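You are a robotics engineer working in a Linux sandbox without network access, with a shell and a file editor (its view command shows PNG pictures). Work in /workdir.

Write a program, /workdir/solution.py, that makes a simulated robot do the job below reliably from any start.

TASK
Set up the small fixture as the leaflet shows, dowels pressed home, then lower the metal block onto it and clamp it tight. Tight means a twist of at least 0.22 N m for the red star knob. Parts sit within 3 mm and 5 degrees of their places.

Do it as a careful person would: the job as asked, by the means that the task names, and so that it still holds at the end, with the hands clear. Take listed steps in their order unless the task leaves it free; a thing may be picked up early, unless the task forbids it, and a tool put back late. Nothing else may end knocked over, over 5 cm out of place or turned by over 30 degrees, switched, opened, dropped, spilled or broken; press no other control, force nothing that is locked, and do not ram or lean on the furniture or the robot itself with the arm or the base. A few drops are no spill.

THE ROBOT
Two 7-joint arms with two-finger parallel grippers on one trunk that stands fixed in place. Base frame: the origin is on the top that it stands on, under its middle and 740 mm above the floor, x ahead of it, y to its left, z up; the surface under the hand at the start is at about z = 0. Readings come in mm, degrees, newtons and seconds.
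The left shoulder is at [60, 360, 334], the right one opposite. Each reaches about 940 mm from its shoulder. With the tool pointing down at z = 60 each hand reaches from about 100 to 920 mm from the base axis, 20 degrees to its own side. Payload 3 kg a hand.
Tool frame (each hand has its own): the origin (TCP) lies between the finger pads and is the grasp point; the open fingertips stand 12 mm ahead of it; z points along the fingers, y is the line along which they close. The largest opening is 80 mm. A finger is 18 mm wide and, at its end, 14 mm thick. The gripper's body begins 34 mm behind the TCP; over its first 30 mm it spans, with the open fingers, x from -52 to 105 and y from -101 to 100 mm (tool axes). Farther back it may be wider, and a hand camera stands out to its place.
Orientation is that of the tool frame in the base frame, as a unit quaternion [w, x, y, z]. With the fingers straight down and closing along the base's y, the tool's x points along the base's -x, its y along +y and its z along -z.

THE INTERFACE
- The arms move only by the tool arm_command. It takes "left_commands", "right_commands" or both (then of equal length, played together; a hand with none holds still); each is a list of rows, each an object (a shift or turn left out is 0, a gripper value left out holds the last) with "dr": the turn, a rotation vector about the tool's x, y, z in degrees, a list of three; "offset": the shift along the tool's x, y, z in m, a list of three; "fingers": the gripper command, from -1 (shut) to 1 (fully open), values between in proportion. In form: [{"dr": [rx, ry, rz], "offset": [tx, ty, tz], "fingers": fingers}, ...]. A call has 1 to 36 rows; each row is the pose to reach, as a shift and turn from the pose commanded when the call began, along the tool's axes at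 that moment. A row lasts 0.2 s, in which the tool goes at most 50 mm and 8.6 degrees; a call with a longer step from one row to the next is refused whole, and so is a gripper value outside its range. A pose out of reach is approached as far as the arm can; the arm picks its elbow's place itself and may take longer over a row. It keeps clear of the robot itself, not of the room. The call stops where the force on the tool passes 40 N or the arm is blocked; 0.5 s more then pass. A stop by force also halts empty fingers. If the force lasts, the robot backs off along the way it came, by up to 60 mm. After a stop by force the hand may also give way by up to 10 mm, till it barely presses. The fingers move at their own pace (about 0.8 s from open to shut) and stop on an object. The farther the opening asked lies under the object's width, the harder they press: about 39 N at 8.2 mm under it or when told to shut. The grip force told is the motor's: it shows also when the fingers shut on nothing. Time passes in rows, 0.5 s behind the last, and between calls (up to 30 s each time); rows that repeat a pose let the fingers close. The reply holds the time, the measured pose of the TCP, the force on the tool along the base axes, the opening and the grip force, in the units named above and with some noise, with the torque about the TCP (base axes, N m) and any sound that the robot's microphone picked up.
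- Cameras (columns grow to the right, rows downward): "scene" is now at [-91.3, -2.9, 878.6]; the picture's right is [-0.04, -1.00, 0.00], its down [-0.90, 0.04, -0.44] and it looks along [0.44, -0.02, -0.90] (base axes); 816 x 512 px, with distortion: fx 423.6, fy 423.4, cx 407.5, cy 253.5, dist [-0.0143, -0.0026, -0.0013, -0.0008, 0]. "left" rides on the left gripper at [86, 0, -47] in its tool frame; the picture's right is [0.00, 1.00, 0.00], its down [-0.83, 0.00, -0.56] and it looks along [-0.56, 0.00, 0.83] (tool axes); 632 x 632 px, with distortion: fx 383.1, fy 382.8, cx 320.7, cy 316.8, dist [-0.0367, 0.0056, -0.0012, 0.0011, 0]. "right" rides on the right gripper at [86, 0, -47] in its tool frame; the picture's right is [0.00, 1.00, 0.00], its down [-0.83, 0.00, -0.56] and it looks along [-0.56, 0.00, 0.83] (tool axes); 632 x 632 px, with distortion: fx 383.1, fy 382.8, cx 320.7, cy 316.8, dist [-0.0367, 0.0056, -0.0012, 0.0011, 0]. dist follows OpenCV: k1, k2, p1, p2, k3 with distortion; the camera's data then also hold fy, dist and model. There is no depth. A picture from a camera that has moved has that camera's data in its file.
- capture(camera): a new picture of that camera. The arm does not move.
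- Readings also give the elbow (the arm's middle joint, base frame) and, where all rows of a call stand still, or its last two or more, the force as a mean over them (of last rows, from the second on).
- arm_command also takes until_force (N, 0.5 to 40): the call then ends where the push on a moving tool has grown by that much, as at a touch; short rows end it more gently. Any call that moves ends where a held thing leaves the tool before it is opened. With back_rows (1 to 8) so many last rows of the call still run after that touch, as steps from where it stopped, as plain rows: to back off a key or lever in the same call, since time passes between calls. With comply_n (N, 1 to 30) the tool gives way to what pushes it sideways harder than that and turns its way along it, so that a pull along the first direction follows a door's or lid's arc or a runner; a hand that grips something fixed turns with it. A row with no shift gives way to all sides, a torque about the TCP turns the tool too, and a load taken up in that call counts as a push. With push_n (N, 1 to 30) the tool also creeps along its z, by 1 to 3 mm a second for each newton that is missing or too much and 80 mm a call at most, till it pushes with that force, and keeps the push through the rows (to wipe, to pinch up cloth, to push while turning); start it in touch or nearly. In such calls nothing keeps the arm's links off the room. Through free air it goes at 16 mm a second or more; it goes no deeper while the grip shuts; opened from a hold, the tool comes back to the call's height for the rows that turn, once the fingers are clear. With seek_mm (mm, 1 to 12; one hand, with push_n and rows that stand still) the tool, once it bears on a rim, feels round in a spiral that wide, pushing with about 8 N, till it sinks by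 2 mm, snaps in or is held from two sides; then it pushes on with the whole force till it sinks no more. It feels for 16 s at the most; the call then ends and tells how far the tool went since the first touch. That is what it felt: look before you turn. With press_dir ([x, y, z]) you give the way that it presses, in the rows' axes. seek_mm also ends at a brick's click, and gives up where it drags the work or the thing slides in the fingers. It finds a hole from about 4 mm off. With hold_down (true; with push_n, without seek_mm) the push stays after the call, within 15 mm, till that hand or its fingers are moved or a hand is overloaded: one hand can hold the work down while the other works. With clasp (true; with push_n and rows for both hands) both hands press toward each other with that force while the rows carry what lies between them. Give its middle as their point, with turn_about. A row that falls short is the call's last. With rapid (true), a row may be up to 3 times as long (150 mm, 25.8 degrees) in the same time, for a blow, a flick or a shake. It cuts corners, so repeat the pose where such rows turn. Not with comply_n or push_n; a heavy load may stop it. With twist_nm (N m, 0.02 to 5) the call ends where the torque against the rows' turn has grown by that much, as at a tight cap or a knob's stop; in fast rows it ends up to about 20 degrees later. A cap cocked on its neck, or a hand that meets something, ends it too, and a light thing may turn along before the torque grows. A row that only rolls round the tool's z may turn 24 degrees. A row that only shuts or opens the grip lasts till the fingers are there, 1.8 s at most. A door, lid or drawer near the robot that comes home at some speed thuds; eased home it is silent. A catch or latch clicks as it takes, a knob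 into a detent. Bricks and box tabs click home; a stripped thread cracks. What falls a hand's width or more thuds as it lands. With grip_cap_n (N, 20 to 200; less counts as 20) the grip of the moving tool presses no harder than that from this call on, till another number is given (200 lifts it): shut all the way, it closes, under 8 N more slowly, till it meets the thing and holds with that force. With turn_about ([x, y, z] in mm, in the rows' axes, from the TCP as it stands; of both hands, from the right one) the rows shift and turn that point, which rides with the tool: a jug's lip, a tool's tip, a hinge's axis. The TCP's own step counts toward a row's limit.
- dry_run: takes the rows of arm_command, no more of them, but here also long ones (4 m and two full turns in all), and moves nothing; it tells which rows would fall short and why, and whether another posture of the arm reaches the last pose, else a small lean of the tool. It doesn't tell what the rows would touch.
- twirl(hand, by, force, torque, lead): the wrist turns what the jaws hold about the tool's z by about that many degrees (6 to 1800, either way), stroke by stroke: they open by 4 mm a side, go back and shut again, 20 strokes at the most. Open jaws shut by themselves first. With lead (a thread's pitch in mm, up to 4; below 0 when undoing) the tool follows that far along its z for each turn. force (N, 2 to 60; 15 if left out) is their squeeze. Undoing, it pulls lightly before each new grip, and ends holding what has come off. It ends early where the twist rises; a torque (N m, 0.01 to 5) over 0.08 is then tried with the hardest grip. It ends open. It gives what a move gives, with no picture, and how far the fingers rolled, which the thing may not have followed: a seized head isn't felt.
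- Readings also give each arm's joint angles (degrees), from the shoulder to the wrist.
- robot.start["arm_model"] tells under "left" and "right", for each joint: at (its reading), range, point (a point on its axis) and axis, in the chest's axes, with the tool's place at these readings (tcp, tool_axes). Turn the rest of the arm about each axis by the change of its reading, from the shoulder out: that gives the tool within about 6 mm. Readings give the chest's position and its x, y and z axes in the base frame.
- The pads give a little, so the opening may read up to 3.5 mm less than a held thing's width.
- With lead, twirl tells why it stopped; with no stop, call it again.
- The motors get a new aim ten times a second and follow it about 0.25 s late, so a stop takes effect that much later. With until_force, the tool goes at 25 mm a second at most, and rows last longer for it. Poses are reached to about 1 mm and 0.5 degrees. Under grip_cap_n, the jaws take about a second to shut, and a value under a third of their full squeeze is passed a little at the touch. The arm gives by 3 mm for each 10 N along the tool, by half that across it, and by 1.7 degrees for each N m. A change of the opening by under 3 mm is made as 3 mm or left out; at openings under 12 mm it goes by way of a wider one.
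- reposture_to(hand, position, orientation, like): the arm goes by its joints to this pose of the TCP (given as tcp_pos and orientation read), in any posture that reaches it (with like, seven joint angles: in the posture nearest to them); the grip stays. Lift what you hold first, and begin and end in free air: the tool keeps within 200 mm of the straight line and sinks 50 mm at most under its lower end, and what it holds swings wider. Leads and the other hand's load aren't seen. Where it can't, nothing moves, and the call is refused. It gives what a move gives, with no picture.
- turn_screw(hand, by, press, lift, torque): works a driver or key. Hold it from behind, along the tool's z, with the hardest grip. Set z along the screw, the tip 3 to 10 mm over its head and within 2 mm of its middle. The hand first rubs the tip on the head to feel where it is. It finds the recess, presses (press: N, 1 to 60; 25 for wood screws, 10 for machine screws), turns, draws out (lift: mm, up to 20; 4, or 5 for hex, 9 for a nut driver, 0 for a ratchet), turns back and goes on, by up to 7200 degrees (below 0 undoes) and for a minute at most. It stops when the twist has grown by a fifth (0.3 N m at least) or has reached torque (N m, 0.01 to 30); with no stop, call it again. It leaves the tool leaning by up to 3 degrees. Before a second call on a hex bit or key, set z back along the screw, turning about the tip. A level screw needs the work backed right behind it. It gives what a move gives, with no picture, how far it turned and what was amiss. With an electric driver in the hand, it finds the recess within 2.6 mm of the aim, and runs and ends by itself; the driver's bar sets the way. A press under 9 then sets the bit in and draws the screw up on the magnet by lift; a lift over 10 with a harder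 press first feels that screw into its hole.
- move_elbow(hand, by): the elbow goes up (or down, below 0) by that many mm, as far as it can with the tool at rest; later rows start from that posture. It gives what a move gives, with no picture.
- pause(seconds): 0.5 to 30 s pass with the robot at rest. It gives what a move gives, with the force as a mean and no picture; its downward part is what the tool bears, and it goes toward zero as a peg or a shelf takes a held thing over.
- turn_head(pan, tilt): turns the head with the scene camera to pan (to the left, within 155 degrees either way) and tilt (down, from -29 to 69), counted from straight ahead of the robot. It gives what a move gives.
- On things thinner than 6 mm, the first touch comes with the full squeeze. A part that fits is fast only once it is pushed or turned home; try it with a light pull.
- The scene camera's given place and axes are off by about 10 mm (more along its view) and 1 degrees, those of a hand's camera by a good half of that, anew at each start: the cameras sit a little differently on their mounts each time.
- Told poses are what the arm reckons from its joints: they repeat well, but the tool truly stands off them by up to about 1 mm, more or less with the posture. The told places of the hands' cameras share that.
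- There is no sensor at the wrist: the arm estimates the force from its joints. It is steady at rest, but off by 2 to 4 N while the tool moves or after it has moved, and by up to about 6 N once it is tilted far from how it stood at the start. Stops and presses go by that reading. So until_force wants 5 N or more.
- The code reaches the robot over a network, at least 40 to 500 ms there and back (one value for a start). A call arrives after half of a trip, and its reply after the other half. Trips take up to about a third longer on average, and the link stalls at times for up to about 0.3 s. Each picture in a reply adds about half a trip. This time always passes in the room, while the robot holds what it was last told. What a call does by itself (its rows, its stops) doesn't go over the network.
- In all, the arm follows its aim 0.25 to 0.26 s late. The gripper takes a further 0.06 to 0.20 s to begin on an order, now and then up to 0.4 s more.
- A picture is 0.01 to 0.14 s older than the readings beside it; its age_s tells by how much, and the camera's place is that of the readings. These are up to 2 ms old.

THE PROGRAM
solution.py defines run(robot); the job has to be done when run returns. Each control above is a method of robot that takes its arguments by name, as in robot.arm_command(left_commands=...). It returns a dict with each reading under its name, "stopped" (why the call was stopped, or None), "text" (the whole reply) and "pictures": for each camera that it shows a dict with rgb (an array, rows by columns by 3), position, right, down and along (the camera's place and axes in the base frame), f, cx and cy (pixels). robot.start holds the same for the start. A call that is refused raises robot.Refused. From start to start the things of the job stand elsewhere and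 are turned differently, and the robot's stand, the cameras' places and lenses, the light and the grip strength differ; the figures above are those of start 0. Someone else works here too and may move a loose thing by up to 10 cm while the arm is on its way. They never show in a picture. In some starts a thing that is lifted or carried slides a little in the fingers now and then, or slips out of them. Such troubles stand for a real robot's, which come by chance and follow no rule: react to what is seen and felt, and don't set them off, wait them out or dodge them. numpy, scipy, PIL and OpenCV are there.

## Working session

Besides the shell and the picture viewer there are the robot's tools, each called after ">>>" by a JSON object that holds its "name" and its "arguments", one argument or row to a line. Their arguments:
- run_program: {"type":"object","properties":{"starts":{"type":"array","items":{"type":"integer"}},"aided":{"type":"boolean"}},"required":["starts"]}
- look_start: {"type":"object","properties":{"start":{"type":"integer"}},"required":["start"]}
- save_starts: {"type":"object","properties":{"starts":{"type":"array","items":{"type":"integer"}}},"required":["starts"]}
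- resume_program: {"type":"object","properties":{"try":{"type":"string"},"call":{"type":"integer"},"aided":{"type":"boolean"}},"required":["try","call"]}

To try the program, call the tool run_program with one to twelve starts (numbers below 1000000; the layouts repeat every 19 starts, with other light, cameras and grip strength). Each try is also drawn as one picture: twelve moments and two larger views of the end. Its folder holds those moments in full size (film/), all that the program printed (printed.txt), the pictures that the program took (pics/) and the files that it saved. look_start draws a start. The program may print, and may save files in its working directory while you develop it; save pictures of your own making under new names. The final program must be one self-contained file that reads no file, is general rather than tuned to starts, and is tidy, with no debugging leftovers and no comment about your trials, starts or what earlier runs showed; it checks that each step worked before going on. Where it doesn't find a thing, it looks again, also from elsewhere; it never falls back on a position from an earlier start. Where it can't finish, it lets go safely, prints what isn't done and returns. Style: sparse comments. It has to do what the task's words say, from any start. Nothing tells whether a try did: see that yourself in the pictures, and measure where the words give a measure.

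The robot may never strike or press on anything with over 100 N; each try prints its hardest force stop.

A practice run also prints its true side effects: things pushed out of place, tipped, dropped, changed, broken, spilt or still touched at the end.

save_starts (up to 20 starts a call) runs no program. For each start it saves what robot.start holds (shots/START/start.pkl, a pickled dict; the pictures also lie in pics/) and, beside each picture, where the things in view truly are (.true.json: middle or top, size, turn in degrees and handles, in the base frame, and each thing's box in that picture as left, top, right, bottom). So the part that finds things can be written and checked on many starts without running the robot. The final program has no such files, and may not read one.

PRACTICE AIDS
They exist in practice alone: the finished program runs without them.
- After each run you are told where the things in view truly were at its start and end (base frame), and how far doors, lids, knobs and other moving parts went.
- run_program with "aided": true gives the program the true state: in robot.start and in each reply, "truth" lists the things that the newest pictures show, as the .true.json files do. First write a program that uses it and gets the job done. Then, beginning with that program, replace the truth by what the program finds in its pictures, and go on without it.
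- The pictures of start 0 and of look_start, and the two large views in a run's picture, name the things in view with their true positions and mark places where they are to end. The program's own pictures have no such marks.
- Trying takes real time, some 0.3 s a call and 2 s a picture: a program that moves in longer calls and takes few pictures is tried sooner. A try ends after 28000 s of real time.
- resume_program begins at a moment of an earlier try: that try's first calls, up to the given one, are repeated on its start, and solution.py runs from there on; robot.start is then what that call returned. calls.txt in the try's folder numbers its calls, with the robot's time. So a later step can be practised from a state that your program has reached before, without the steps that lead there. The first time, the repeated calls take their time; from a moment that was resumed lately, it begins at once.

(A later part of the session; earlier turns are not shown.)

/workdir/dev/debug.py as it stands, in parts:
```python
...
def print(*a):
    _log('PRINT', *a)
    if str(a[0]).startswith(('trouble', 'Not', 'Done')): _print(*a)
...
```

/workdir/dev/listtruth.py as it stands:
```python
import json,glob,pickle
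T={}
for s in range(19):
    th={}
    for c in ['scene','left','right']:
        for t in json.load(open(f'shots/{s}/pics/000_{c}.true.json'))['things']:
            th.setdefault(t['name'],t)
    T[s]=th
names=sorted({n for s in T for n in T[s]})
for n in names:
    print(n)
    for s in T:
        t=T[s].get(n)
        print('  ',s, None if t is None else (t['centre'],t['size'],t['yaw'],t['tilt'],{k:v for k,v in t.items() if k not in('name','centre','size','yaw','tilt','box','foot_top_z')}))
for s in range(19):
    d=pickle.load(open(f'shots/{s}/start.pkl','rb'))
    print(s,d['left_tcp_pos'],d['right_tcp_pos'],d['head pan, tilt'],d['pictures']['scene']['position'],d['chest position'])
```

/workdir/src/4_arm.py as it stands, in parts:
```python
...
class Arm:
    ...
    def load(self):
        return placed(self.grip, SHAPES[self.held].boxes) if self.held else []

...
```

```bash
cd /workdir; cat src/5_plan.py; sed -n 1,280p src/6_job.py
```

```text
# ---------------------------------------------------------------- planning

WIDTHS = {"plate": 56, "block": 56, "strap": 24, "knob": 38, "thin": 12, "thick": 16}
HAND_CORNERS = np.vstack([apply(B, corners(half)) for B, half in PALM])
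ROBOT_POINTS = skin(ROBOT_BOXES, 20)
BACK_LIMIT = 745
JAW_SLACK = 16
DOWEL_START = 7.5
FLAT = pose(pitch=-90)


def tip_depth(pitch):
    """How far the pads' lowest corner lies under the TCP."""
    return 12 * np.cos(np.radians(pitch)) + 9 * abs(np.sin(np.radians(pitch)))


def grasps(name):
    """Tool poses in the frame of a part with which it can be fitted: pose, width and cost."""
    floor, width = 1.5 - SHAPES[name].half[0 if name in DOWELS else 2], WIDTHS[name]
    if name in ("plate", "block"):
        for side, pitch, off in itertools.product((1, -1), (0, 15, 30, 40), (0, 12, 18, 24, 30, 38)):
            z = floor + tip_depth(pitch) if name == "plate" else 17
            yield tool((0, -side * off, z), -90 * side, pitch), width, off / 8 + pitch / 40
    elif name == "strap":
        for yaw, pitch, x in itertools.product((0, 180), (0, 20, -12), (0, -10, -20)):
            yield tool((x, 0, floor + tip_depth(pitch)), yaw, pitch), width, abs(x) / 15 + abs(pitch) / 15 + (yaw == 0) / 2
    elif name == "knob":
        yield tool((0, 0, 4), 0), width, 0
    else:
        # A leaning hand leaves the dowel's -z end free and can stand it upright.
        for pitch in (45, 35, -22):
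            at = (tip_depth(90 - abs(pitch)) + DOWEL_START - 12.5, 0, floor + tip_depth(pitch))
            yield FLAT @ tool(at, 180 * (pitch < 0), pitch), width, abs(pitch - 45) / 60


def rough_grasps(name):
    """Tool poses with which a part can be moved about on the table."""
    if name in DOWELS:
        for (yaw, width), pitch in itertools.product(((0, 0), (20, 8), (-20, 8), (90, 28 - WIDTHS[name])), (0, 25, 45, 60)):
            at = (0, 0, 1.5 - SHAPES[name].half[0] + tip_depth(pitch))
            yield FLAT @ tool(at, yaw, pitch), WIDTHS[name] + width, abs(yaw) / 40 + pitch / 40
    elif name == "knob":
        for pitch in (0, 20, 35, 50):
            yield tool((0, 0, 6), 0, pitch), WIDTHS[name], pitch / 30
    else:
        yield from grasps(name)
        for yaw, pitch, x in itertools.product((0, 180), (0, 20, 40, 55), (0, -20, 20, -34, 34)) if name == "strap" else ():
            yield tool((x, 0, tip_depth(pitch) - 4.5), yaw, pitch), WIDTHS[name], abs(x) / 15 + pitch / 15


def alike(name, T):
    """The poses in which a lying part looks the same."""
    turns = {"knob": range(0, 360, 36), "thin": (0, 180), "thick": (0, 180)}.get(name, (0,))
    return [moved(T, T[:2, 3], turn) for turn in turns]


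def moved(T, to, turn=0):
    return pose((*to, 0), turn) @ pose((*-T[:2, 3], 0)) @ T


def seats(name):
    """The poses in the fixture in which a part may be let go."""
    if name in DOWELS:
        return [pose((*SEATS[name][:2, 3], PALLET_TOP + 14 - DOWEL_START), yaw) for yaw in range(0, 360, 15)]
    if name == "knob":
        return [SEATS[name] @ pose(yaw=yaw) for yaw in range(0, 360, 30)]
    return [SEATS[name]]


def looking(target, yaw, pitch, span):
    """The tool pose that aims the hand's camera at a point."""
    camera = tool((0, 0, 0), yaw, pitch) @ CAMERA
    return tool(target - camera[:3, 2] * span - camera[:3, 3], yaw, pitch)


def near(points, centre, radius):
    return points[norm(points - centre, axis=1) < radius]


def links(joints):
    """Points along the forearm and wrist."""
    return np.vstack([np.linspace(joints[3], joints[5], 8), joints[6]])


class Room:
    """What stands around one arm, as boxes and as points."""

    def __init__(self, arm, things, extra):
        self.chain = arm.chain
        self.boxes = boxes_of(things)
        self.goods = np.vstack([apply(T, SHAPES[name].points) for name, T in things.items()] + [skin(extra, 20)])
        self.points = np.vstack([self.goods, ROBOT_POINTS])

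    def gap(self, T, opening, load=(), trust=0):
        """The least distance from a hand with its load to anything; the table does not count for the fingers."""
        boxes = placed(T, [*PALM, *load]) + placed(raised(T, 7), finger_boxes(opening))
        outline = apply(T, np.vstack([HAND_CORNERS, *(apply(B, corners(half)) for B, half in load)]))
        goods, robot = (distance(near(points, apply(T, (0, 0, -90)), 240), boxes) for points in (self.goods, ROBOT_POINTS))
        return min(goods, robot + trust, outline[:, 2].min(), BACK_LIMIT - outline[:, 0].max(), 60)

    def arm_is_clear(self, joints):
        points = links(joints)
        return min(points[:, 2].min(), distance(points, self.boxes), BACK_LIMIT - points[:, 0].max()) > 66

    def strain(self, poses, opening, lifts=(0, 30, 60), least=4):
        """A cost for each pose with its way up: high where it is tight or hard to reach, infinite if impossible."""
        costs, places = np.full(len(poses), np.inf), np.array(poses)[:, :3, 3]
        _, play, joints = self.chain.solve([raised(T, lift) for lift in (lifts[0], lifts[-1]) for T in poses])
        play = play.reshape(2, -1).min(0)
        own, other = (norm(places[:, :2] - self.chain.shoulder[:2] * (1, side), axis=1) for side in (1, -1))
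        # By swinging its elbow, the arm gets nearer to its foot than in a plain posture.
        play = np.maximum(play, 6 * ((own < 330) & (places[:, 2] < 100)))
        across = np.abs(places[:, 1] - self.chain.shoulder[1])
        for k in np.flatnonzero(play > 2):
            if self.arm_is_clear(joints[k]) and self.gap(poses[k], opening) >= least:
                gap = min(self.gap(raised(poses[k], lift), opening) for lift in lifts)
                if gap >= least:
                    costs[k] = 4 * least / gap + 25 / min(play[k], 40) + max(0, across[k] - 480) / 60 + 2 * (other[k] < 290)
        return costs

    def route(self, a, b, opening, load=()):
        """A way from a to b that rises no higher than it must. A load stays low where it can."""
        path = self.chain.sweep(a, b)
        margins = [min(20, self.gap(raised(T, 300), opening, load, 16)) for T in path]
        heights = np.array([T[2, 3] for T in path])
        if load:
            heights[1:-1] = heights.min()
        for _ in range(22):
            heights = np.minimum(np.maximum.accumulate(heights), np.maximum.accumulate(heights[::-1])[::-1])
            path = [raised(T, z - T[2, 3]) for T, z in zip(path, heights)]
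            _, play, joints = self.chain.solve(path)
            tight = [T[2, 3] < 440 and (self.gap(T, opening, load, 16) < margins[k] or play[k] > 0 and not self.arm_is_clear(joints[k]))
                     for k, T in enumerate(path)]
            if not any(tight):
                break
            heights += 20 * np.array(tight)
        return [raised(T, heights[max(0, k - 1):k + 2].max() - T[2, 3]) for k, T in enumerate(path)] + [b]
# ---------------------------------------------------------------- the job

STEPS = ("plate", "thin", "thick", "block", "strap", "knob")
# How far over its seat a part first meets the fixture, how far over it it may be let go, and the push to get it there.
ENTRIES = {"plate": (PIN_TOP - POST_TOP, 3, 10), "thin": (DOWEL_START, 4, 8), "thick": (DOWEL_START, 4, 8),
           "block": (14, 3, 13), "strap": (STUD_TOP - BLOCK_TOP, 3, 10), "knob": (STUD_TOP - STRAP_TOP, 12, 10)}
TWIST = 0.45


class Workplace:
    """Knows where things are, and moves the arms among them."""

    def __init__(self, robot):
        self.robot = robot
        self.arms = [Arm(robot, side) for side in ("left", "right")]
        self.things = {}
        self.members = alone("fixture")
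        self.scene_shift = np.zeros(3)

    def known(self, arm, *without):
        """The poses of all things, the fixture's as this arm reckons it."""
        fixture = self.things["fixture"] if arm.fixture is None else arm.fixture
        poses = {**self.things, **{name: fixture @ seat for name, seat in self.members.items()}}
        return {name: T for name, T in poses.items() if name not in (*without, arm.held)}

    def room(self, arm, *without):
        other, = (other for other in self.arms if other is not arm)
        return Room(arm, self.known(arm, *without), placed(other.home, PALM))

    def park(self, arm):
        if norm(arm.pose[:3, 3] - arm.home[:3, 3]) > 10:
            path = self.room(arm).route(arm.pose, arm.home, arm.opening) if "fixture" in self.things else None
            if not (path and arm.can_follow(path) and arm.follow(path)):
                arm.follow([raised(arm.pose, max(0, 400 - arm.pose[2, 3]))])
        if np.abs(arm.joints - arm.chain.solve([arm.home])[0][0]).max() > 12:
            arm.reposture(arm.home)

    def make_way(self, arm):
        for other in self.arms:
            if other is not arm:
                self.park(other)

    def travel(self, arm, goal):
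        self.make_way(arm)
        room = self.room(arm)
        path = room.route(arm.pose, goal, arm.opening, arm.load())
        if not arm.can_follow(path):
            if not arm.held:
                self.park(arm)
                path = room.route(arm.pose, goal, arm.opening)
            if not arm.can_follow(path):
                raise Trouble(f"the {arm.side} arm finds no way")
        if not arm.follow(path, settle=2):
            raise Trouble(f"the {arm.side} arm was stopped on its way: {arm.stopped}")

    def go_to_best(self, poses, opening, least, arms=None, without=(), costs=0):
        """Takes the arm that suits best to the easiest of the poses."""
        options = []
        for arm in arms or self.arms:
            strain = self.room(arm, *without).strain(poses, opening, (0, 30), least) + costs
            options += [(cost, arm, T) for cost, T in zip(strain, poses) if np.isfinite(cost)]
        for _, arm, T in sorted(options, key=lambda option: option[0])[:40]:
            self.make_way(arm)
            if not arm.can_follow(self.room(arm).route(arm.pose, T, opening)):
                self.park(arm)
                if not arm.can_follow(self.room(arm).route(arm.pose, T, opening)):
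                    continue
            arm.set_opening(opening)
            self.travel(arm, T)
            return arm
        raise Trouble("no hand can get there")

    def look_at(self, target, marks=(), pitches=(30, 15, 45, 0), yaws=range(0, 360, 30), span=210, arms=None, without=()):
        """A hand's picture of a point, from a side where nothing hides the marks."""
        poses = [looking(target, yaw, pitch, span) for pitch in pitches for yaw in yaws]
        boxes = boxes_of(self.known(self.arms[0], *without))
        marks = np.vstack([target, *marks])
        costs = [20 * hidden((T @ CAMERA)[:3, 3], marks, boxes, 2).mean() + k // len(yaws) / 2 for k, T in enumerate(poses)]
        arm = self.go_to_best(poses, 80, 15, arms, costs=np.array(costs))
        return arm, arm.view()

    def notice(self, view, again):
        """Searches a view for the loose things: where they were, if `again`, and then everywhere."""
        finder = Finder(view)
        if "fixture" in self.things:
            finder.explain(boxes_of({name: self.things["fixture"] @ seat for name, seat in self.members.items()}))
        loose = [name for name in FACES if name not in self.things or again and name not in self.members]
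        loose = [name for name in loose if name == "fixture" or name not in self.members]
        for name in [name for name in loose if name in self.things]:
            T = finder.find(name, around(self.things[name], 22))
            if T is not None:
                loose.remove(name)
                finder.explain(boxes_of({name: T}))
        if not again:
            finder.explain(boxes_of(self.things))
        missed = []
        for name in loose:
            T = finder.find(name)
            if T is None:
                missed.append(name)
            else:
                self.things[name] = T
                finder.explain(boxes_of({name: T}))
        return missed

    def scene(self):
        view = View(self.robot.capture(camera="scene")["pictures"]["scene"])
        view.pose = shifted(view.pose, self.scene_shift)
        return view

    def survey(self):
        for arm in self.arms:
            self.park(arm)
        return self.notice(self.scene(), True)

    def search(self, name):
        """Looks over the whole mat with the hands' cameras."""
        self.things.pop(name, None)
        for x, y in ((330, -330), (330, 330), (200, 0), (520, -430), (520, 430), (450, 0), (250, -520), (250, 520)):
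            try:
                _, view = self.look_at((x, y, 0), span=380)
            except Trouble:
                continue
            if name not in self.notice(view, False):
                return
        raise Trouble(f"the {name} is nowhere to be seen")

    def calibrate(self, arm):
        """Finds the fixture as this arm reckons it, and how the arm's camera sits."""
        views, guess = [], self.things["fixture"]
        boxes = boxes_of(self.known(arm, "fixture"))
        for yaw, pitch, span in ((0, 30, 280), (45, 15, 280), (-90, 0, 260), (-135, 15, 280), (-45, 10, 260), (-180, 30, 280)):
            try:
                _, view = self.look_at(apply(guess, (31, 0, 10)), (), (pitch,), [heading(guess) + yaw * arm.outward], span, [arm],
                                       ["fixture"])
            except Trouble:
                continue
            for depth in (0, 12, -12, 24, -24):
                view.pose = view.told @ pose((0, 0, depth))
                T = Finder(view).find("fixture", around(guess @ pose((31, 0, 0)), 60))
                if T is not None:
                    T, fits = fit([view], alone("fixture"), T, [20, 20, 20, 1, 1, 3], boxes, (14, 8, 5, 3, 2))
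                    if fits > 0.7:
                        views.append((view, T))
                        break
            if len(views) == 4:
                break
        if len(views) < 3:
            raise Trouble("the fixture is not seen well")
        fixture, mount, misfit = calibrate(views, lying("fixture", *views[0][1][:2, 3], heading(views[0][1])), boxes)
        if misfit > 0.6:
            raise Trouble("the pictures of the fixture disagree")
        arm.fixture, arm.mount = fixture, mount
        shift = np.r_[fixture[:2, 3] - guess[:2, 3], 0]
        self.scene_shift += shift
        self.things = {**{name: shifted(T, shift) for name, T in self.things.items()}, "fixture": fixture}

    def refresh(self, arm, view, *without):
        """Corrects the poses of the loose things that a hand's picture shows."""
        for name, T in self.known(arm, *self.members, *without).items():
            if norm(T[:3, 3] - view.eye) < (600 if name == "leaflet" else 380):
                T, fits = refit(view, name, T, boxes_of(self.known(arm, name)), 7)
                if fits > 0.65:
                    self.things[name] = T

    def inspect(self, name):
        """Finds a part with a hand's camera, with the way round that it lies."""
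        if name in self.survey() and name not in self.things:
            self.search(name)
        for attempt in range(4):
            T = self.things[name]
            marks = apply(T, corners(SHAPES[name].half))
            if name == "block":
                yaws = [heading(T) + side + turn for side in (0, 180) for turn in (0, 20, -20, 35, -35)]
                arm, view = self.look_at(T[:3, 3], marks, (0, -12, 8, -24), yaws, 230, without=[name])
            else:
                arm, view = self.look_at(T[:3, 3], marks, without=[name])
            finder = Finder(view)
            finder.explain(boxes_of({member: arm.fixture @ seat for member, seat in self.members.items()}))
            found = finder.find(name, around(T, 25))
            if found is None:
                finder.explain(boxes_of(self.known(arm, name, *self.members)))
                found = finder.find(name, around(T, 130))
                if found is not None:
                    self.things[name] = found
                    continue
            if found is None:
                if name in self.survey() or attempt:
                    self.search(name)
                continue
            seen = finder.dowel_name(found) if name in DOWELS else name
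            if seen != name and seen not in self.members:
                self.things[name], self.things[seen] = self.things.get(seen), lying(seen, *found[:2, 3], heading(found))
                if self.things[name] is None:
                    self.search(name)
                continue
            self.things[name] = {"block": finder.facing_front, "knob": finder.on_lobe}.get(name, np.array)(found)
            self.refresh(arm, view, name)
            return
        raise Trouble(f"the {name} is not seen well")


class Job(Workplace):
    """Handles the parts."""

    def fittings(self, name):
        """The ways to hold a part so that it can be fitted: cost, arm, grasp, width and seat."""
        found = []
        for arm in self.arms:
            room = self.room(arm, name)
            for grasp, width, cost in grasps(name):
                strain = room.strain([arm.fixture @ seat @ grasp for seat in seats(name)], width + 8, (0, 30, 60, 90))
                found += [(cost + strain[k], arm, grasp, width, seats(name)[k])
                          for k in strain.argsort()[:3] if np.isfinite(strain[k])]
        return found

    def picks(self, name, poses, ways):
        """Pairs poses of a part with ways to hold it, cheapest first."""
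        found = []
        for arm in self.arms:
            pairs = [(way, T) for way in ways if way[1] is arm for T in poses]
            for width in {way[3] for way, _ in pairs}:
                some = [(way, T) for way, T in pairs if way[3] == width]
                strain = self.room(arm, name).strain([T @ way[2] for way, T in some], width + JAW_SLACK)
                found += [(way[0] + cost, T, *way[1:]) for (way, T), cost in zip(some, strain) if np.isfinite(cost)]
        return sorted(found, key=lambda pick: pick[0])

    def way_to(self, arm, T, width):
        self.make_way(arm)
        return self.room(arm).route(arm.pose, raised(T, 50), width + JAW_SLACK) + [T]

    def holds(self, name, T, ways, tries=12):
        """The picks of a part at T that the robot says it can go for, cheapest first."""
        asked = dict.fromkeys(self.arms, 0)
        for pick in self.picks(name, alike(name, T), ways):
            _, place, arm, grasp, width, _ = pick
            asked[arm] += 1
            if asked[arm] <= tries and arm.can_follow(self.way_to(arm, place @ grasp, width)):
                yield pick

    def can_carry(self, arm, name, grasp, width, T, goal, over):
        """Asks the robot whether it can go for the part and take it from T to the goal."""
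        load = placed(inv(grasp), SHAPES[name].boxes)
        on = self.room(arm, name).route(raised(T @ grasp, 25), raised(goal @ grasp, over), width, load) + [goal @ grasp]
        return arm.can_follow(self.way_to(arm, T @ grasp, width), on)

    def bring(self, name):
        """Picks a part up, first moving it to where it can be taken the right way if need be. Gives arm and seat."""
        ways = self.fittings(name)
        for _ in range(4):
            self.inspect(name)
            for _, T, arm, grasp, width, seat in self.holds(name, self.things[name], ways):
                if self.can_carry(arm, name, grasp, width, T, arm.fixture @ seat, ENTRIES[name][0] + 25):
                    self.pick(arm, name, T, grasp, width)
                    return arm, seat
            for arm in self.arms:
                self.park(arm)
            if not self.shift(name, ways):
                self.drag(name)
        raise Trouble(f"the {name} cannot be taken the right way")

    def rough_ways(self, name):
        return [(cost, arm, grasp, width, None) for arm in self.arms for grasp, width, cost in rough_grasps(name)]

    def free_spots(self, name, start):
        """Open places on the mat, the best first."""
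        points = self.room(self.arms[0], name).points[:, :2]
        radius, rated = norm(SHAPES[name].half), []
        for spot in itertools.product(range(160, 540, 40), range(-440, 441, 40)):
            clear = norm(points - spot, axis=1).min() - radius
            if clear > 20:
                rated.append((norm(start - spot) / 100 + 6 * max(0, 1 - clear / 100), spot))
        return [spot for _, spot in sorted(rated)]

    def shift(self, name, ways):
        """Sets a part down where it can be taken in one of the ways."""
        holds = list(itertools.islice(self.holds(name, self.things[name], self.rough_ways(name)), 5))
        ways, tries = sorted(ways, key=lambda way: way[0])[:10], 0
        for spot in self.free_spots(name, self.things[name][:2, 3])[:40:2] if holds else ():
            turned_ways = self.picks(name, [moved(self.things[name], spot, turn) for turn in range(0, 360, 30)], ways)
```

```bash
cd /workdir; sed -n 281,540p src/6_job.py; cat dev/debug.py dev/sum.sh dev/lg.sh
```

```text
            for cost, place, *_ in turned_ways[:6]:
                for _, T, arm, grasp, width, _ in holds if cost < ways[0][0] + 3 else ():
                    for _, goal, *_ in self.picks(name, alike(name, place), [(0, arm, grasp, width, None)])[:1]:
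                        if self.can_carry(arm, name, grasp, width, T, goal, 25):
                            self.pick(arm, name, T, grasp, width)
                            self.put_down(arm, goal @ grasp)
                            return True
                        tries += 1
                        if tries > 60:
                            return False
        return False

    def tows(self, name):
        """Straight tows that take a part through free space to where a hand can grip it, the easiest first."""
        T, room, rough, found = self.things[name], self.room(self.arms[0], name), self.rough_ways(name), []
        for bearing in heading(T) + np.arange(0, 360, 30):
            for length in range(10, 260, 10):
                way = pose(yaw=bearing)[:3, 0] * length
                if distance(near(room.points, T[:3, 3] + way, 120), boxes_of({name: raised(shifted(T, way), 4)})) < 2:
                    break
                if length % 30 == 10:
                    found += [(length / 60 + pick[0], way) for pick in self.picks(name, alike(name, shifted(T, way)), rough)[:1]]
        for _, way in sorted(found, key=lambda tow: tow[0])[:20]:
            if norm(way) > 20 and any(self.holds(name, shifted(T, way), rough, 2)):
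                yield way

    def drag(self, name):
        """Tows a part that no hand can grip into the open, under the shut fingertips."""
        T, half = self.things[name], SHAPES[name].half
        spots = [T[:3, 3] + T[:3, half.argmax()] * half.max() * k for k in (0, 0.3, -0.3, 0.6, -0.6)]
        for way in self.tows(name):
            poses = [tool((*spot[:2], 2 * T[2, 3] + tip_depth(pitch)), yaw, pitch) for spot in spots
                     for pitch in (0, 15, 35, 55) for yaw in heading(T) + np.arange(0, 360, 30)]
            options = []
            for arm in self.arms:
                room = self.room(arm, name)
                strain = np.max([room.strain([shifted(P, way * t) for P in poses], 0) for t in np.linspace(0, 1, 6)], 0)
                options += [(cost - (P[:3, 3] - T[:3, 3]) @ way / norm(way) / 20, arm, P)
                            for cost, P in zip(strain, poses) if np.isfinite(cost)]
            for _, arm, P in sorted(options, key=lambda option: option[0])[:8]:
                self.make_way(arm)
                if arm.can_follow(self.room(arm).route(arm.pose, raised(P, 25), 0), [P, shifted(P, way)]):
                    arm.set_opening(0)
                    self.travel(arm, raised(P, 25))
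                    arm.follow([raised(P, -4)], 2, until_force=6)
                    arm.follow([arm.pose] * 6 + [shifted(arm.pose, way)], 4, push_n=8, press_dir=(-P[2, :3]).tolist())
                    arm.follow([raised(arm.pose, 40)], 8)
                    self.things[name] = shifted(T, way)
                    return
        raise Trouble(f"the {name} lies where no hand can get at it")

    def pick(self, arm, name, T, grasp, width):
        """Goes down over a part, looking again on the way, and lifts it."""
        others = boxes_of(self.known(arm, name))
        arm.set_opening(width + JAW_SLACK)
        self.travel(arm, raised(T @ grasp, 50))
        seen, fits = refit(arm.view(), name, T, others)
        if fits < 0.25:
            raise Trouble(f"the {name} is no longer where it was")
        T = seen
        if not (arm.follow([raised(T @ grasp, 22)], 10, until_force=10) and arm.follow([raised(T @ grasp, 5)], 4, until_force=10)
                and arm.follow([T @ grasp], 3, until_force=10)):
            raise Trouble(f"the fingers met something beside the {name}")
        seen, fits = refit(arm.view(), name, T, others, 1.5)
        if fits < 0.15:
            raise Trouble(f"the {name} is not between the fingers")
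        arm.set_opening(0)
        if not -4 < arm.opening - (28 if width > WIDTHS[name] + 10 else WIDTHS[name]) < 2:
            arm.set_opening(width + JAW_SLACK)
            raise Trouble(f"the {name} was not gripped well")
        arm.held, arm.grip = name, self.between_pads(inv(arm.pose) @ T, inv(grasp))
        if not arm.follow([raised(arm.pose, 25)], 8, settle=2):
            raise Trouble(f"the {name} was not lifted")

    @staticmethod
    def between_pads(grip, planned):
        """A part's pose in the hand, as the closing jaws leave it."""
        off = untwist(grip @ inv(planned))
        return twist(off * (1, 0, 1, 0, 1, 0)) @ planned

    def put_down(self, arm, goal):
        name = arm.held
        self.travel(arm, raised(goal, 25))
        arm.follow([raised(goal, -1)], 2, until_force=8)
        self.things[name] = arm.pose @ arm.grip
        self.let_go(arm)

    def let_go(self, arm):
        arm.set_opening(arm.opening + 10)
        arm.held = None
        arm.follow([raised(arm.pose, 45)], 8)

    def watch(self, arm):
        """Measures, in one picture, how the part sits in the fingers and where the fixture is."""
        name, view = arm.held, arm.view()
        spread = [1, 1, 1, 0.3, 2, 0.3] if name in (*DOWELS, "knob") else [4, 1.5, 4, 0.5, 5, 0.5]
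        part, fits = None, 0
        for slide in (0, -3, 3, -7, 7):
            for side, tilt in itertools.product((0, -2.5, 2.5), (0, -5, 5, -10, 10, -16, 16)) if fits < 0.8 else ():
                start = arm.pose @ pose(CAMERA[:3, 1] * slide + (0, side, 0), pitch=tilt) @ arm.grip
                T, share = fit([view], alone(name), start, spread, (), (9, 6, 3, 2, 1.5), arm.pose)
                if share - abs(tilt) / 300 > fits + 0.02:
                    part, fits = T, share - abs(tilt) / 300
        print("watch", round(fits, 2))
        if fits < 0.35 or not arm.holds():
            raise Trouble(f"the {name} does not sit in the fingers")
        arm.grip = inv(arm.pose) @ part
        return self.fixture_in(arm, view, boxes_of({name: part}))

    def fixture_in(self, arm, view, boxes):
        boxes = boxes + boxes_of(self.known(arm, *self.members))
        fixture, fits = fit([view], self.members, arm.fixture, [2, 2, 1, 0.15, 0.15, 0.5], boxes)
        return fixture if fits > 0.5 else arm.fixture

    def lower(self, arm, seat):
        """Lowers the held part to its seat. Where it bears on a rim, it looks again, and then feels for the way in."""
        name = arm.held
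        entry, slack, force = ENTRIES[name]
        self.travel(arm, raised(arm.fixture @ seat, entry + 25) @ inv(arm.grip))
        for feels in (0, 2, 2):
            goal = self.watch(arm) @ seat @ inv(arm.grip)
            if all(arm.follow([raised(goal, entry + height)], 5, settle=2, until_force=12) for height in (12, 6, 3)):
                for feel in range(feels + 1):
                    if feel:
                        arm.command([{}] * 3, push_n=8, seek_mm=4, press_dir=(-arm.pose[2, :3]).tolist())
                        goal[:2, 3] = arm.pose[:2, 3]
                    arm.follow([raised(goal, -2 * (name not in DOWELS))], 1.5, until_force=force)
                    short = arm.pose[2, 3] - goal[2, 3]
                    print("short", round(short, 1))
                    if arm.holds() and short < slack:
                        return raised(seat, short if name in (*DOWELS, "knob") else 0)
            if not arm.holds():
                raise Trouble(f"the {name} slipped out")
            arm.follow([raised(arm.pose, goal[2, 3] + entry + 25 - arm.pose[2, 3])], 5, settle=2)
        raise Trouble(f"the {name} does not go home")

    def measure(self, arm, name, seat):
        """How far a part is off a seat, along the fixture's axes, by the hand's picture. None if it is not there."""
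        view = arm.view()
        fixture = self.fixture_in(arm, view, boxes_of({name: arm.fixture @ seat}))
        T, fits = max((fit([view], alone(name), fixture @ raised(seat, lift), [2, 2, 4, 1, 1, 1], boxes_of(self.known(arm, name)))
                       for lift in (0, -3, 3)), key=lambda found: round(found[1], 1))
        T = inv(fixture) @ T
        print("check", name, T[:3, 3] - seat[:3, 3], round(angle_between(T[:3, 2], seat[:3, 2]), 1), round(fits, 2))
        return T[:3, 3] - seat[:3, 3] if fits > 0.4 and angle_between(T[:3, 2], seat[:3, 2]) < 4 else None

    def confirm(self, arm, name, seat, slack=3):
        for again in (False, True):
            if again:
                arm, _ = self.look_at(apply(arm.fixture, seat[:3, 3]), pitches=(15, 0, 30), without=[name])
            off = self.measure(arm, name, seat)
            if off is not None and norm(off[:2]) < 2.5 and abs(off[2]) < slack:
                return
        raise Trouble(f"the {name} is not at its place")

    def go_over(self, point, opening, name):
        """Sets a hand upright 25 mm over a point of the fixture. Gives the arm and the tool's pose at that point."""
        poses = [tool(apply(self.things["fixture"], point + (0, 0, 25)), yaw) for yaw in range(0, 360, 30)]
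        arm = self.go_to_best(poses, opening, 10, without=[name])
        return arm, tool(apply(arm.fixture, point), heading(arm.pose))

    def press(self, name):
        """Presses a dowel home with the shut fingertips, giving way to what pushes them sideways."""
        arm, goal = self.go_over(SEATS[name][:3, 3] + (0, 0, 14 + tip_depth(0)), 0, name)
        arm.follow([raised(goal, 13)], 4, settle=3)
        rest = arm.force
        arm.follow([raised(goal, 5)], 1.5, settle=3)
        for _ in range(16):
            push, short = arm.force - rest, arm.pose[2, 3] - goal[2, 3]
            if arm.stopped or short < -3 or short < 1.5 and push[2] > 24:
                break
            arm.follow([shifted(arm.pose, (*0.13 * push[:2], -6 if push[2] > 34 else -1.2))], 3, settle=3)
        short = arm.pose[2, 3] - goal[2, 3]
        arm.follow([raised(arm.pose, 40)], 8)
        if short < -3:
            self.things[name] = arm.fixture @ self.members.pop(name)
            raise Trouble(f"the {name} is not in its hole")
        if short > 1.5:
            raise Trouble(f"the {name} is not pressed home")

    def tighten(self):
        """Runs the knob down the stud until it takes the twist."""
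        arm, goal = self.go_over(SEATS["knob"][:3, 3] + (0, 0, 15), 58, "knob")
        off = self.measure(arm, "knob", raised(SEATS["knob"], 5))
        if off is None:
            raise Trouble("the knob is not seen on the stud")
        arm.follow([raised(goal, max(off[2], -5) - 6)], 4, until_force=12)
        for _ in range(9):
            arm.read(self.robot.twirl(hand=arm.side, by=720, force=20, torque=TWIST / 2, lead=1.25))
            if arm.stopped and self.takes_twist(arm):
                arm.follow([raised(arm.pose, 45)], 8)
                return self.confirm(arm, "knob", SEATS["knob"])
        raise Trouble("the knob does not get tight")

    def takes_twist(self, arm):
        """Turns the knob on in small steps. Tells whether the twist rose to its mark."""
        rest, twists, start = [], [0, 0, 0], arm.pose
        for _ in range(3):
            arm.read(self.robot.pause(seconds=0.5))
            rest.append(arm.moment[2])
        arm.set_opening(0)
        while len(twists) < 30 and np.mean(twists[-3:]) < TWIST and not arm.stopped:
            arm.command([{"dr": [0, 0, 2]}] * 4)
            twists.append(arm.moment[2] - np.mean(rest))
        print("twists", np.round(np.array(rest) * 100), np.round(np.array(twists[3:]) * 100))
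        arm.set_opening(58)
        arm.follow([start])
        return np.mean(twists[-3:]) >= TWIST

    def mount(self, name):
        if name not in self.members:
            arm, seat = self.bring(name)
            seat = self.lower(arm, seat)
            self.let_go(arm)
            self.confirm(arm, name, seat, 7 if name in (*DOWELS, "knob") else 3)
            self.members[name] = SEATS[name]
            del self.things[name]
        if name in DOWELS:
            self.press(name)
        elif name == "knob":
            self.tighten()

    def recover(self):
        """Frees the hands after a step that went wrong."""
        for arm in self.arms:
            if not arm.holds():
                arm.held = None
            if arm.pose[2, 3] < 250:
                arm.follow([raised(arm.pose, 50)], 8)
            if arm.held:
                self.put_down(arm, self.things[arm.held] @ inv(arm.grip))

    def work(self):
        self.survey()
        for pan, tilt in ((0, 62), (0, 52), (12, 66), (-12, 66)):
            if not {"fixture", "leaflet"} <= self.things.keys():
                self.robot.turn_head(pan=pan, tilt=tilt)
                self.survey()
        if "fixture" not in self.things:
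            raise Trouble("the fixture is nowhere to be seen")
        for arm in self.arms:
            self.calibrate(arm)
        for name in STEPS:
            for attempt in range(6):
                try:
                    self.mount(name)
                    break
                except Trouble as trouble:
                    print("trouble:", trouble)
                    self.recover()
            else:
                return
        self.survey()
        print("Done")


def run(robot):
    Job(robot).work()
import pickle, time, functools
np.set_printoptions(suppress=True, precision=1, linewidth=200)
NAMES = {'pallet plate': 'plate', 'metal block': 'block', 'clamp strap': 'strap', 'thin dowel': 'thin', 'thick dowel': 'thick',
         'red star knob': 'knob', 'leaflet': 'leaflet', 'dowel holder': 'holder'}
DBG = dict(n=0, depth=0, job=None, stack=[], calls=0, clock=0)
_LOG = open('log.txt', 'w'); _print = print
def _log(*a): _print(' ' * DBG['depth'], *a, file=_LOG, flush=True)
def print(*a):
    _log('PRINT', *a)
    if str(a[0]).startswith(('trouble', 'Not', 'Done')): _print(*a)
def _short(x):
    if isinstance(x, Arm): return x.side
    if isinstance(x, np.ndarray) and x.shape == (4, 4): return f'<{x[:3, 3]} y{heading(x):.1f}>'
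    if isinstance(x, tuple): return '(' + ', '.join(_short(y) for y in x) + ')'
    return str(x)[:40] if isinstance(x, (str, int, float, bool, type(None), np.floating)) else type(x).__name__
class _Robot:
    def __init__(s, r): s.r = r; s.start = r.start; s.Refused = r.Refused
    def __getattr__(s, k):
        f = getattr(s.r, k)
        def g(**kw):
            DBG['calls'] += 1
            try: r = f(**kw)
            except s.Refused as e: _log('REFUSED', k, e); raise
            DBG['clock'] = r.get('clock', DBG['clock'])
            if k == 'dry_run':
                if 'fall short' in r['text']: _log('dry_run:', r['text'][:200].replace('\n', ' '))
            elif k == 'capture':
                DBG['n'] += 1; cam = kw['camera']; job = DBG['job']; arm = next((a for a in job.arms if a.side == cam), None)
                tag = [t for t in DBG['stack'] if t not in ('look_at',)][-1:]
                d = dict(pic=r['pictures'][cam], truth=r.get('truth'), things=dict(job.things), members=dict(job.members), shift=job.scene_shift)
                if arm: d.update(mount=arm.mount, tool=arm.pose, opening=arm.opening, fixture=arm.fixture, held=arm.held, grip=arm.grip)
                pickle.dump(d, open(f"{DBG['n']:03d}_{cam[0]}_{''.join(tag)}.pkl", 'wb'))
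                t = [(t['centre'], t['yaw'], t['tilt']) for t in r.get('truth') or [] if NAMES.get(t['name']) == DBG.get('part')]
                _log(f"pic {DBG['n']:03d} {cam} #{DBG['calls']}", *t)
            else:
                h = kw.get('hand') or ('left' if 'left_commands' in kw else 'right')
                extra = [l for l in r['text'].split('\n') if not l.startswith(('left_', 'right_', 'chest', 'head', 'clock', 'left joints', 'right joints', 'stops so far', 'hardest press'))]
                _log(f"#{DBG['calls']} t{DBG['clock']:.0f} {k[:6]} {h[0]}", np.array(r[h + '_tcp_pos']), 'f', np.array(r[h + '_contact_force']), 'o', r[h + '_gripper_width'], 'q', np.round(r[h + '_joint angles']).astype(int),
                     {a: b for a, b in kw.items() if not a.endswith('commands') and a not in ('hand', 'position', 'orientation', 'like')} or '', ' | '.join(extra)[:330].replace('; the commanded pose now lies on the row\'s line, as far along as the tool got', '').replace('the force on the tool changed by as much as was asked', 'TOUCH'))
            return r
        return g
def _trace(cls, names):
    for n in names.split():
        if not hasattr(cls, n): continue
        def wrap_(f, n=n):
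            def g(self, *a, **k):
                if n == 'mount':
                    DBG['part'] = a[0]
                    state = dict(things=self.things, members=self.members, scene_shift=self.scene_shift, arms=[(x.mount, x.fixture) for x in self.arms], start={k: v for k, v in self.robot.start.items() if k != 'pictures'})
                    pickle.dump(state, open(f"state_{a[0]}_{DBG['calls']}.st", 'wb'))
                _log('>', n, *map(_short, a[:3])); DBG['depth'] += 1; DBG['stack'].append(n)
                try:
                    r = f(self, *a, **k)
                    if r is not None and n not in ('look_at', 'go_to_best'): _log('=', r if n == 'survey' else _short(r))
                    if n == 'calibrate': _log(untwist(a[0].fixture), untwist(a[0].mount))
                    if n == 'inspect': _log(_short(self.things[a[0]]))
                    if n in ('pick', 'watch'): _log('grip', a[0].grip[:3, 3], a[0].grip[:3, 2] * 100)
                    return r
                finally: DBG['depth'] -= 1; DBG['stack'].pop()
            return g
        setattr(cls, n, wrap_(getattr(cls, n)))
_trace(Job, 'survey search calibrate inspect bring shift drag pick put_down let_go watch lower press mount recover tighten confirm')
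_fit = fit
def fit(view, members, T, *a, **k):
    U, q = _fit(view, members, T, *a, **k)
    if DBG['stack'] and (DBG['stack'][-1] in ('pick',) or DBG['stack'][-1] == 'watch' and 'fixture' in members):
        _log('fit', '+'.join(members), U[:3, 3] - T[:3, 3], untwist(inv(T) @ U)[3:], 'q %.2f' % q, 'at', U[:3, 3])
    return U, q
_init = Job.__init__
def _init2(self, robot):
    DBG['job'] = self; _init(self, _Robot(robot))
Job.__init__ = _init2

_work = Job.work
def _work2(self):
    if self.robot.start['clock'] < 1: return _work(self)
    path = open('/workdir/dev/resume.txt').read().strip()
    st = pickle.load(open(path, 'rb'))
    self.things, self.members, self.scene_shift = st['things'], st['members'], st['scene_shift']
    for a, (m, f) in zip(self.arms, st['arms']): a.mount, a.fixture = m, f
    self.calibrate = lambda arm: None
    first = path.split('state_')[1].split('_')[0]
    global STEPS
    STEPS = STEPS[STEPS.index(first):]
    _work(self)
Job.work = _work2
#!/bin/bash
# summary of a run's log
for d in "$@"; do echo "== $d"; grep -nE "PRINT|> (mount|shift|drag|search|recover|pick)|heard|stopped|REFUSED|darkness" $d/log.txt | grep -v "'until_force': 7} stopped" | sed -E 's/ +/ /g; s/PRINT //' | cut -c1-${W:-170}; done
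#!/bin/bash
# lg.sh run from to : compact log
sed -n "${2:-1},${3:-\$}p" /workdir/runs/$1/log.txt | sed -E 's/(row [0-9]+), [0-9, ]*, ([0-9]+) \(/\1-\2 (/; s/; short by.*//; s/hand would fall short//; s/ +/ /g; s/; the commanded pose is now the measured one//; s/, .press_dir.: [^]]*\]//; s/arm_co //' | grep -vE "> survey" | uniq -c | sed -E 's/^ +1 //; s/^ +//' | cut -c1-${W:-150}
```

```bash
cd /workdir; cat dev/exp6.py; ls runs | tail -30; for d in runs/022_*; do echo $d; cut -c1-200 $d/printed.txt | head -40; done; cat dev/exp5.py dev/t21.py dev/t22.py dev/ov.py
```

```text
def _work6(self):
    d = pickle.load(open('/workdir/runs/021_start13/019_r_pick.pkl', 'rb'))
    self.things, self.members = d['things'], d['members']
    arm = self.arms[1]
    print('Done', arm.joints, arm.chain.solve([arm.pose])[0], arm.chain.polar(arm.pose), arm.chain.polar(arm.home))
    path = self.room(arm).route(arm.pose, arm.home, arm.opening)
    q, play, _ = arm.chain.solve(path)
    for T, qq in zip(path, q):
        arm.follow([T], settle=0)
        print('Done', T[:3, 3], arm.joints.round(), qq.round())
Job.work = _work6
013_start8
014_start8
015_start0
015_start1
015_start2
015_start3
016_start1
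017_start0
018_start1
018_start2
018_start3
018_start4
018_start5
018_start6
019_start3
020_start10
020_start11
020_start3
020_start6
020_start7
020_start9
021_start12
021_start13
021_start14
021_start15
021_start16
021_start17
021_start18
021_start3
022_start13
runs/022_start13
Done [  15.4   52.9   65.6  104.1  -32.   112.  -154.7] [[  69.9   27.6    0.1  106.7   -4.6  100.2 -184.1]] [435.4  67.7 255.6] [450. -35.   0.]
Done [225.2  42.9 184.3] [  15.   52.   66.  104.  -31.  113. -155.] [  70.   27.    0.  107.   -5.  101. -184.]
Done [239.9  30.7 193.3] [   7.   50.   68.  107.  -27.  108. -150.] [  65.   24.    0.  109.   -0.  100. -180.]
Done [258.   21.8 202.3] [   1.   48.   70.  109.  -23.  104. -147.] [  61.   21.   -0.  111.    4.   98. -176.]
Done [277.4  11.1 211.3] [  -7.   45.   71.  112.  -19.   99. -143.] [  56.   19.   -0.  113.    8.   96. -172.]
Done [298.3  -2.  220.2] [ -14.   42.   73.  115.  -15.   95. -140.] [  51.   16.   -0.  115.   12.   94. -168.]
Done [320.4 -17.7 229.2] [ -22.   39.   76.  118.  -12.   91. -138.] [  46.   13.   -0.  118.   15.   91. -164.]
Done [343.4 -36.5 238.2] [ -31.   36.   79.  121.   -9.   86. -135.] [  41.    9.   -0.  121.   17.   88. -160.]
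Done [367.1 -58.9 247.2] [ -41.   33.   82.  124.   -6.   82. -133.] [  36.    6.   -0.  123.   19.   86. -156.]
Done [390.8 -85.1 256.2] [ -52.   30.   87.  127.   -3.   79. -130.] [  31.    3.   -0.  126.   21.   83. -152.]
Done [ 413.7 -115.3  285.2] [ -65.   28.   96.  128.    0.   78. -127.] [  25.   -1.   -0.  127.   22.   83. -147.]
Done [ 434.9 -149.4  294.2] [ -77.   28.  102.  130.   -0.   75. -122.] [  20.   -4.   -0.  129.   23.   81. -143.]
Done [ 453.6 -186.8  303.2] [ -87.   30.  107.  132.   -2.   73. -117.] [  14.   -7.   -1.  130.   24.   78. -139.]
Done [ 468.9 -226.8  303.2] [ -96.   31.  110.  134.   -3.   70. -111.] [   9.   -9.   -1.  133.   24.   75. -135.]
Done [ 480.1 -268.2  303.2] [-104.   32.  112.  136.   -5.   66. -106.] [   4.  -11.   -0.  135.   24.   71. -130.]
Done [ 487.1 -309.9  310.1] [-112.   33.  116.  137.   -7.   65. -100.] [  -1.  -13.   -0.  136.   23.   69. -125.]
Done [ 489.9 -350.5  319.1] [-120.   34.  119.  138.   -9.   64.  -93.] [  -6.  -15.   -1.  137.   22.   67. -119.]
Done [ 489.  -389.2  328.1] [-127.   36.  122.  139.  -11.   63.  -86.] [ -11.  -17.   -1.  138.   21.   65. -113.]
Done [ 485.  -425.2  337.1] [-134.   36.  125.  139.  -13.   62.  -80.] [ -15.  -19.   -1.  139.   19.   64. -106.]
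Done [ 478.7 -458.   346.1] [-139.   37.  127.  139.  -16.   62.  -72.] [-18. -21.  -1. 139.  17.  63. -98.]
Done [ 470.6 -487.6  355.1] [-144.   38.  129.  140.  -18.   63.  -63.] [-21. -22.  -1. 139.  15.  62. -90.]
Done [ 461.4 -514.   364. ] [-145.   40.  128.  138.  -23.   66.  -53.] [-24. -23.  -0. 139.  12.  62. -81.]
Done [ 451.6 -537.5  373. ] [-145.   43.  127.  137.  -28.   68.  -42.] [-27. -24.  -0. 138.   9.  63. -72.]
Done [ 441.6 -558.1  382. ] [-146.   44.  128.  136.  -31.   72.  -32.] [-29. -24.  -0. 137.   6.  64. -63.]
Done [ 431.6 -576.3  391. ] [-147.   44.  128.  134.  -32.   75.  -23.] [-31. -24.  -0. 136.   4.  66. -53.]
Done [ 421.7 -592.4  400. ] [-146.   45.  128.  132.  -34.   79.  -14.] [-33. -24.  -0. 134.   2.  69. -44.]
Done [ 428.6 -618.   400. ] [-146.   40.  124.  127.  -32.   80.   -8.] [-35. -19.   0. 129.  -0.  70. -35.]
Done [ 428.6 -618.   400. ] [-146.   40.  124.  127.  -32.   80.   -8.] [-35. -19.   0. 129.  -0.  70. -35.]
# drop experiment: mounts the first k parts, then drops the others around their seats
def _work5(self):
    rng = np.random.default_rng(int(abs(self.robot.start['left_tcp_pos'][0]) * 10))
    self.survey()
    for arm in self.arms: self.calibrate(arm)
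    k = int(round(abs(self.robot.start['right_tcp_pos'][0]) * 10)) % 4
    k = (0, 1, 3, 4)[k]
    print('Done stage', k)
    for name in STEPS[:k]:
        for attempt in range(3):
            try: self.mount(name); break
            except Trouble as t: print('trouble', t); self.recover()
    for name in [n for n in ('thin', 'knob', 'thick', 'strap', 'plate', 'block') if n not in self.members]:
        DBG['part'] = name
        try:
            arm, seat = self.bring(name)
            a, r = rng.uniform(90, 270), rng.uniform(20, 110)
            goal = shifted(raised(arm.fixture @ seat, ENTRIES[name][0] + 25) @ inv(arm.grip), pose(yaw=a)[:3, 0] * r)
            while self.room(arm).gap(goal, arm.opening, arm.load()) < 15: goal = raised(goal, 10)
            self.travel(arm, goal)
        except Trouble as t:
            print('trouble', t)
            if not any(a.held for a in self.arms): self.recover(); continue
        arm.set_opening(arm.opening + 12); arm.held = None
        arm.follow([raised(arm.pose, 60)], 10)
        DBG['stack'].append('drop-' + name)
        for a in self.arms: self.park(a)
        self.scene()
        F = self.things['fixture']
        for yaw, pitch in ((0, 10), (70, 0), (-70, 0), (180, 30)):
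            try: self.look_at(apply(F, (10, 0, 30)), (), (pitch, pitch + 15), [yaw, yaw + 15, yaw - 15], 290, without=['fixture'])
            except Trouble as t: print('trouble', t)
        DBG['stack'].pop()
        del self.things[name]
        FACES.pop(name)
Job.work = _work5
from ov import *
import os,re
NAMES = {'pallet plate': 'plate', 'metal block': 'block', 'clamp strap': 'strap', 'thin dowel': 'thin', 'thick dowel': 'thick', 'red star knob': 'knob'}
def cases(pat='021_*'):
    out=[]
    for run in sorted(glob.glob('/workdir/runs/'+pat)):
        run=os.path.basename(run); g={}
        for f in sorted(glob.glob(f'/workdir/runs/{run}/*drop-*.pkl')):
            g.setdefault(f.split('drop-')[1][:-4],[]).append(int(os.path.basename(f)[:3]))
        for name,ns in g.items():
            t=[t for n in ns for t in load(run,n)[0]['truth'] or [] if NAMES.get(t['name'])==name]
            out.append((run,name,ns,t[0] if t else None))
    return out
if __name__=='__main__':
    ims=[]
    for run,name,ns,t in cases():
        print(run,name,ns,t and (t['centre'],t['yaw'],t['tilt']))
        if t is None: continue
        best=None
        for n in ns[1:]:
            d,v=load(run,n); uv=v.project(np.array(t['centre'])); 
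            if any(NAMES.get(x['name'])==name for x in d['truth']) and (best is None or norm(v.eye-t['centre'])<best[0]): best=(norm(v.eye-t['centre']),d,v)
        if best is None: continue
        r,d,v=best
        im=draw(d,v,[],np.array(t['centre']),(90 if name in('plate','block','strap') else 50)*383/r,240)
        cv2.putText(im,f'{run[9:]} {name}',(5,20),0,0.6,(255,255,0)); ims.append(im)
    save(ims,6)
from t21 import *
import time,sys
ims=[]
sel=sys.argv[1:]
for run,name,ns,t in cases():
    if sel and name not in sel and run[9:]+name not in sel: continue
    L=[load(run,n) for n in ns[1:]]
    d0=L[0][0]; F=d0['fixture']
    views=[]
    for d,v in L:
        v.pose=F@inv(d['fixture'])@v.pose; views.append(v)
    things={k:T for k,T in d0['things'].items() if k!=name}; things.update({k:F@T for k,T in d0['members'].items()})
    if t and norm(np.array(t['centre'][:2])-F[:2,3])>190: continue
    t0=time.time()
    h=Hunt(views,name,F[:3,3],things); t1=time.time()
    T,q=h.find([],False); t2=time.time(); q0=q
    if q<0.6:
        T2,q2=h.find([],True)
        if q2>q: T,q=T2,q2
    print(run,name,t and (t['centre'],t['tilt']),'->',None if T is None else (T[:3,3],round(angle_between(T[:3,2],Z))),'%.2f %.2f'%(q0,q),'times %.0f %.0f %.0f'%(t1-t0,t2-t1,time.time()-t2),flush=True)
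    if T is None: continue
    pickle.dump(T,open(f'/tmp/hunt_{run}_{name}.pkl','wb'))
    for d,v in L[:3]:
        im=draw(d,v,[(alone(h.model),T,(255,255,0))],T[:3,3],(norm(SHAPES[name].half)+18)*383/norm(v.eye-T[:3,3]),200)
        cv2.putText(im,f'{run[9:]} {name} {q:.2f}',(5,14),0,0.45,(0,255,255)); ims.append(im)
save(ims,9)
import sys, pickle, glob
sys.path.insert(0, '/workdir/dev')
import numpy as np, cv2
G = {}
exec('\n'.join(open(f).read() for f in sorted(glob.glob('/workdir/src/[1-9]_*.py'))), G)
globals().update({k: v for k, v in G.items() if not k.startswith('__')})
np.set_printoptions(suppress=True, precision=2, linewidth=200)
def load(run, n):
    f, = glob.glob(f'/workdir/runs/{run}*/{n:03d}_*.pkl')
    d = pickle.load(open(f, 'rb'))
    if 'tool' in d: v = View(d['pic'], d['mount'], placed(d['tool'], PALM[:1] + finger_boxes(d['opening'])))
    else: v = View(d['pic']); v.pose = shifted(v.pose, d['shift'])
    return d, v
def draw(d, v, groups, centre=None, half=100, size=500, gamma=0.7):
    img = (255 * (d['pic']['rgb'] / 255.) ** gamma).astype(np.uint8)
    c = np.array(img.shape[1::-1]) / 2 if centre is None else v.project(centre)
    s = size / (2 * half)
    M = np.array([[s, 0, size / 2 - s * c[0]], [0, s, size / 2 - s * c[1]]])
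    out = cv2.warpAffine(img, M, (size, size), flags=cv2.INTER_CUBIC)
    for members, T, col in groups:
        e = visible_edges(v, members, T, [])
        for p in v.project(apply(T, e[:, :3])) @ M[:, :2].T + M[:, 2]:
            cv2.circle(out, tuple(np.round(p).astype(int)), 1, col, -1)
    return out
def save(ims, cols=3, name='/workdir/dev/a.png'):
    ims = ims + [np.zeros_like(ims[0])] * (-len(ims) % cols)
    cv2.imwrite(name, np.vstack([np.hstack(ims[i:i + cols]) for i in range(0, len(ims), cols)])[..., ::-1])
```

```bash
cd /workdir; python3 dev/listtruth.py | cut -c1-260 | head -30; python3 - <<'E'
import pickle
s=pickle.load(open('shots/0/start.pkl','rb'))
print(s['arm_model']['left']['range'], s['arm_model']['right']['range'])
E
```

```text
clamp strap
   0 ([477.0, 22.0, 6.0], [24.0, 98.0, 12.0], -171.0, 0, {})
   1 ([394.0, -452.0, 6.0], [24.0, 98.0, 12.0], 107.0, 0, {})
   2 ([179.0, -253.0, 6.0], [24.0, 98.0, 12.0], 63.0, 0, {})
   3 ([231.0, -277.0, 6.0], [24.0, 98.0, 12.0], 8.0, 0, {})
   4 ([397.0, -311.0, 6.0], [24.0, 98.0, 12.0], 20.0, 0, {})
   5 ([432.0, -319.0, 6.0], [24.0, 98.0, 12.0], -139.0, 0, {})
   6 ([343.0, -392.0, 6.0], [24.0, 98.0, 12.0], -141.0, 0, {})
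   7 ([409.0, -387.0, 6.0], [24.0, 98.0, 12.0], -65.0, 0, {})
   8 ([390.0, -306.0, 6.0], [24.0, 98.0, 12.0], -46.0, 0, {})
   9 ([445.0, -322.0, 6.0], [24.0, 98.0, 12.0], -162.0, 0, {})
   10 ([344.0, -240.0, 6.0], [24.0, 98.0, 12.0], -97.0, 0, {})
   11 ([352.0, -403.0, 6.0], [24.0, 98.0, 12.0], 81.0, 0, {})
   12 ([232.0, -290.0, 6.0], [24.0, 98.0, 12.0], -124.0, 0, {})
   13 ([289.0, -302.0, 6.0], [24.0, 98.0, 12.0], 9.0, 0, {})
   14 ([198.0, -56.0, 6.0], [24.0, 98.0, 12.0], 142.0, 0, {})
   15 ([263.0, -259.0, 6.0], [24.0, 98.0, 12.0], 111.0, 0, {})
   16 ([392.0, -323.0, 6.0], [24.0, 98.0, 12.0], 27.0, 0, {})
   17 ([275.0, -396.0, 6.0], [24.0, 98.0, 12.0], 41.0, 0, {})
   18 ([337.0, -166.0, 6.0], [24.0, 98.0, 12.0], -147.0, 0, {})
dowel holder
   0 ([415.0, 220.0, 8.0], [110.0, 44.0, 16.0], -90.0, 0, {})
   1 ([415.0, 170.0, 8.0], [110.0, 44.0, 16.0], -90.0, 0, {})
   2 ([415.0, 270.0, 8.0], [110.0, 44.0, 16.0], -90.0, 0, {})
   3 ([415.0, 70.0, 8.0], [110.0, 44.0, 16.0], -90.0, 0, {})
   4 ([365.0, 220.0, 8.0], [110.0, 44.0, 16.0], -90.0, 0, {})
   5 ([415.0, 120.0, 8.0], [110.0, 44.0, 16.0], -90.0, 0, {})
   6 ([365.0, 220.0, 8.0], [110.0, 44.0, 16.0], -90.0, 0, {})
   7 ([415.0, 170.0, 8.0], [110.0, 44.0, 16.0], -90.0, 0, {})
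   8 ([415.0, 170.0, 8.0], [110.0, 44.0, 16.0], -90.0, 0, {})
[[-164.0, 164.0], [-99.0, 99.0], [-164.0, 164.0], [6.0, 174.0], [-164.0, 164.0], [-33.0, 179.0], [-209.0, 119.0]] [[-164.0, 164.0], [-99.0, 99.0], [-164.0, 164.0], [6.0, 174.0], [-164.0, 164.0], [-33.0, 179.0], [-209.0, 119.0]]
```

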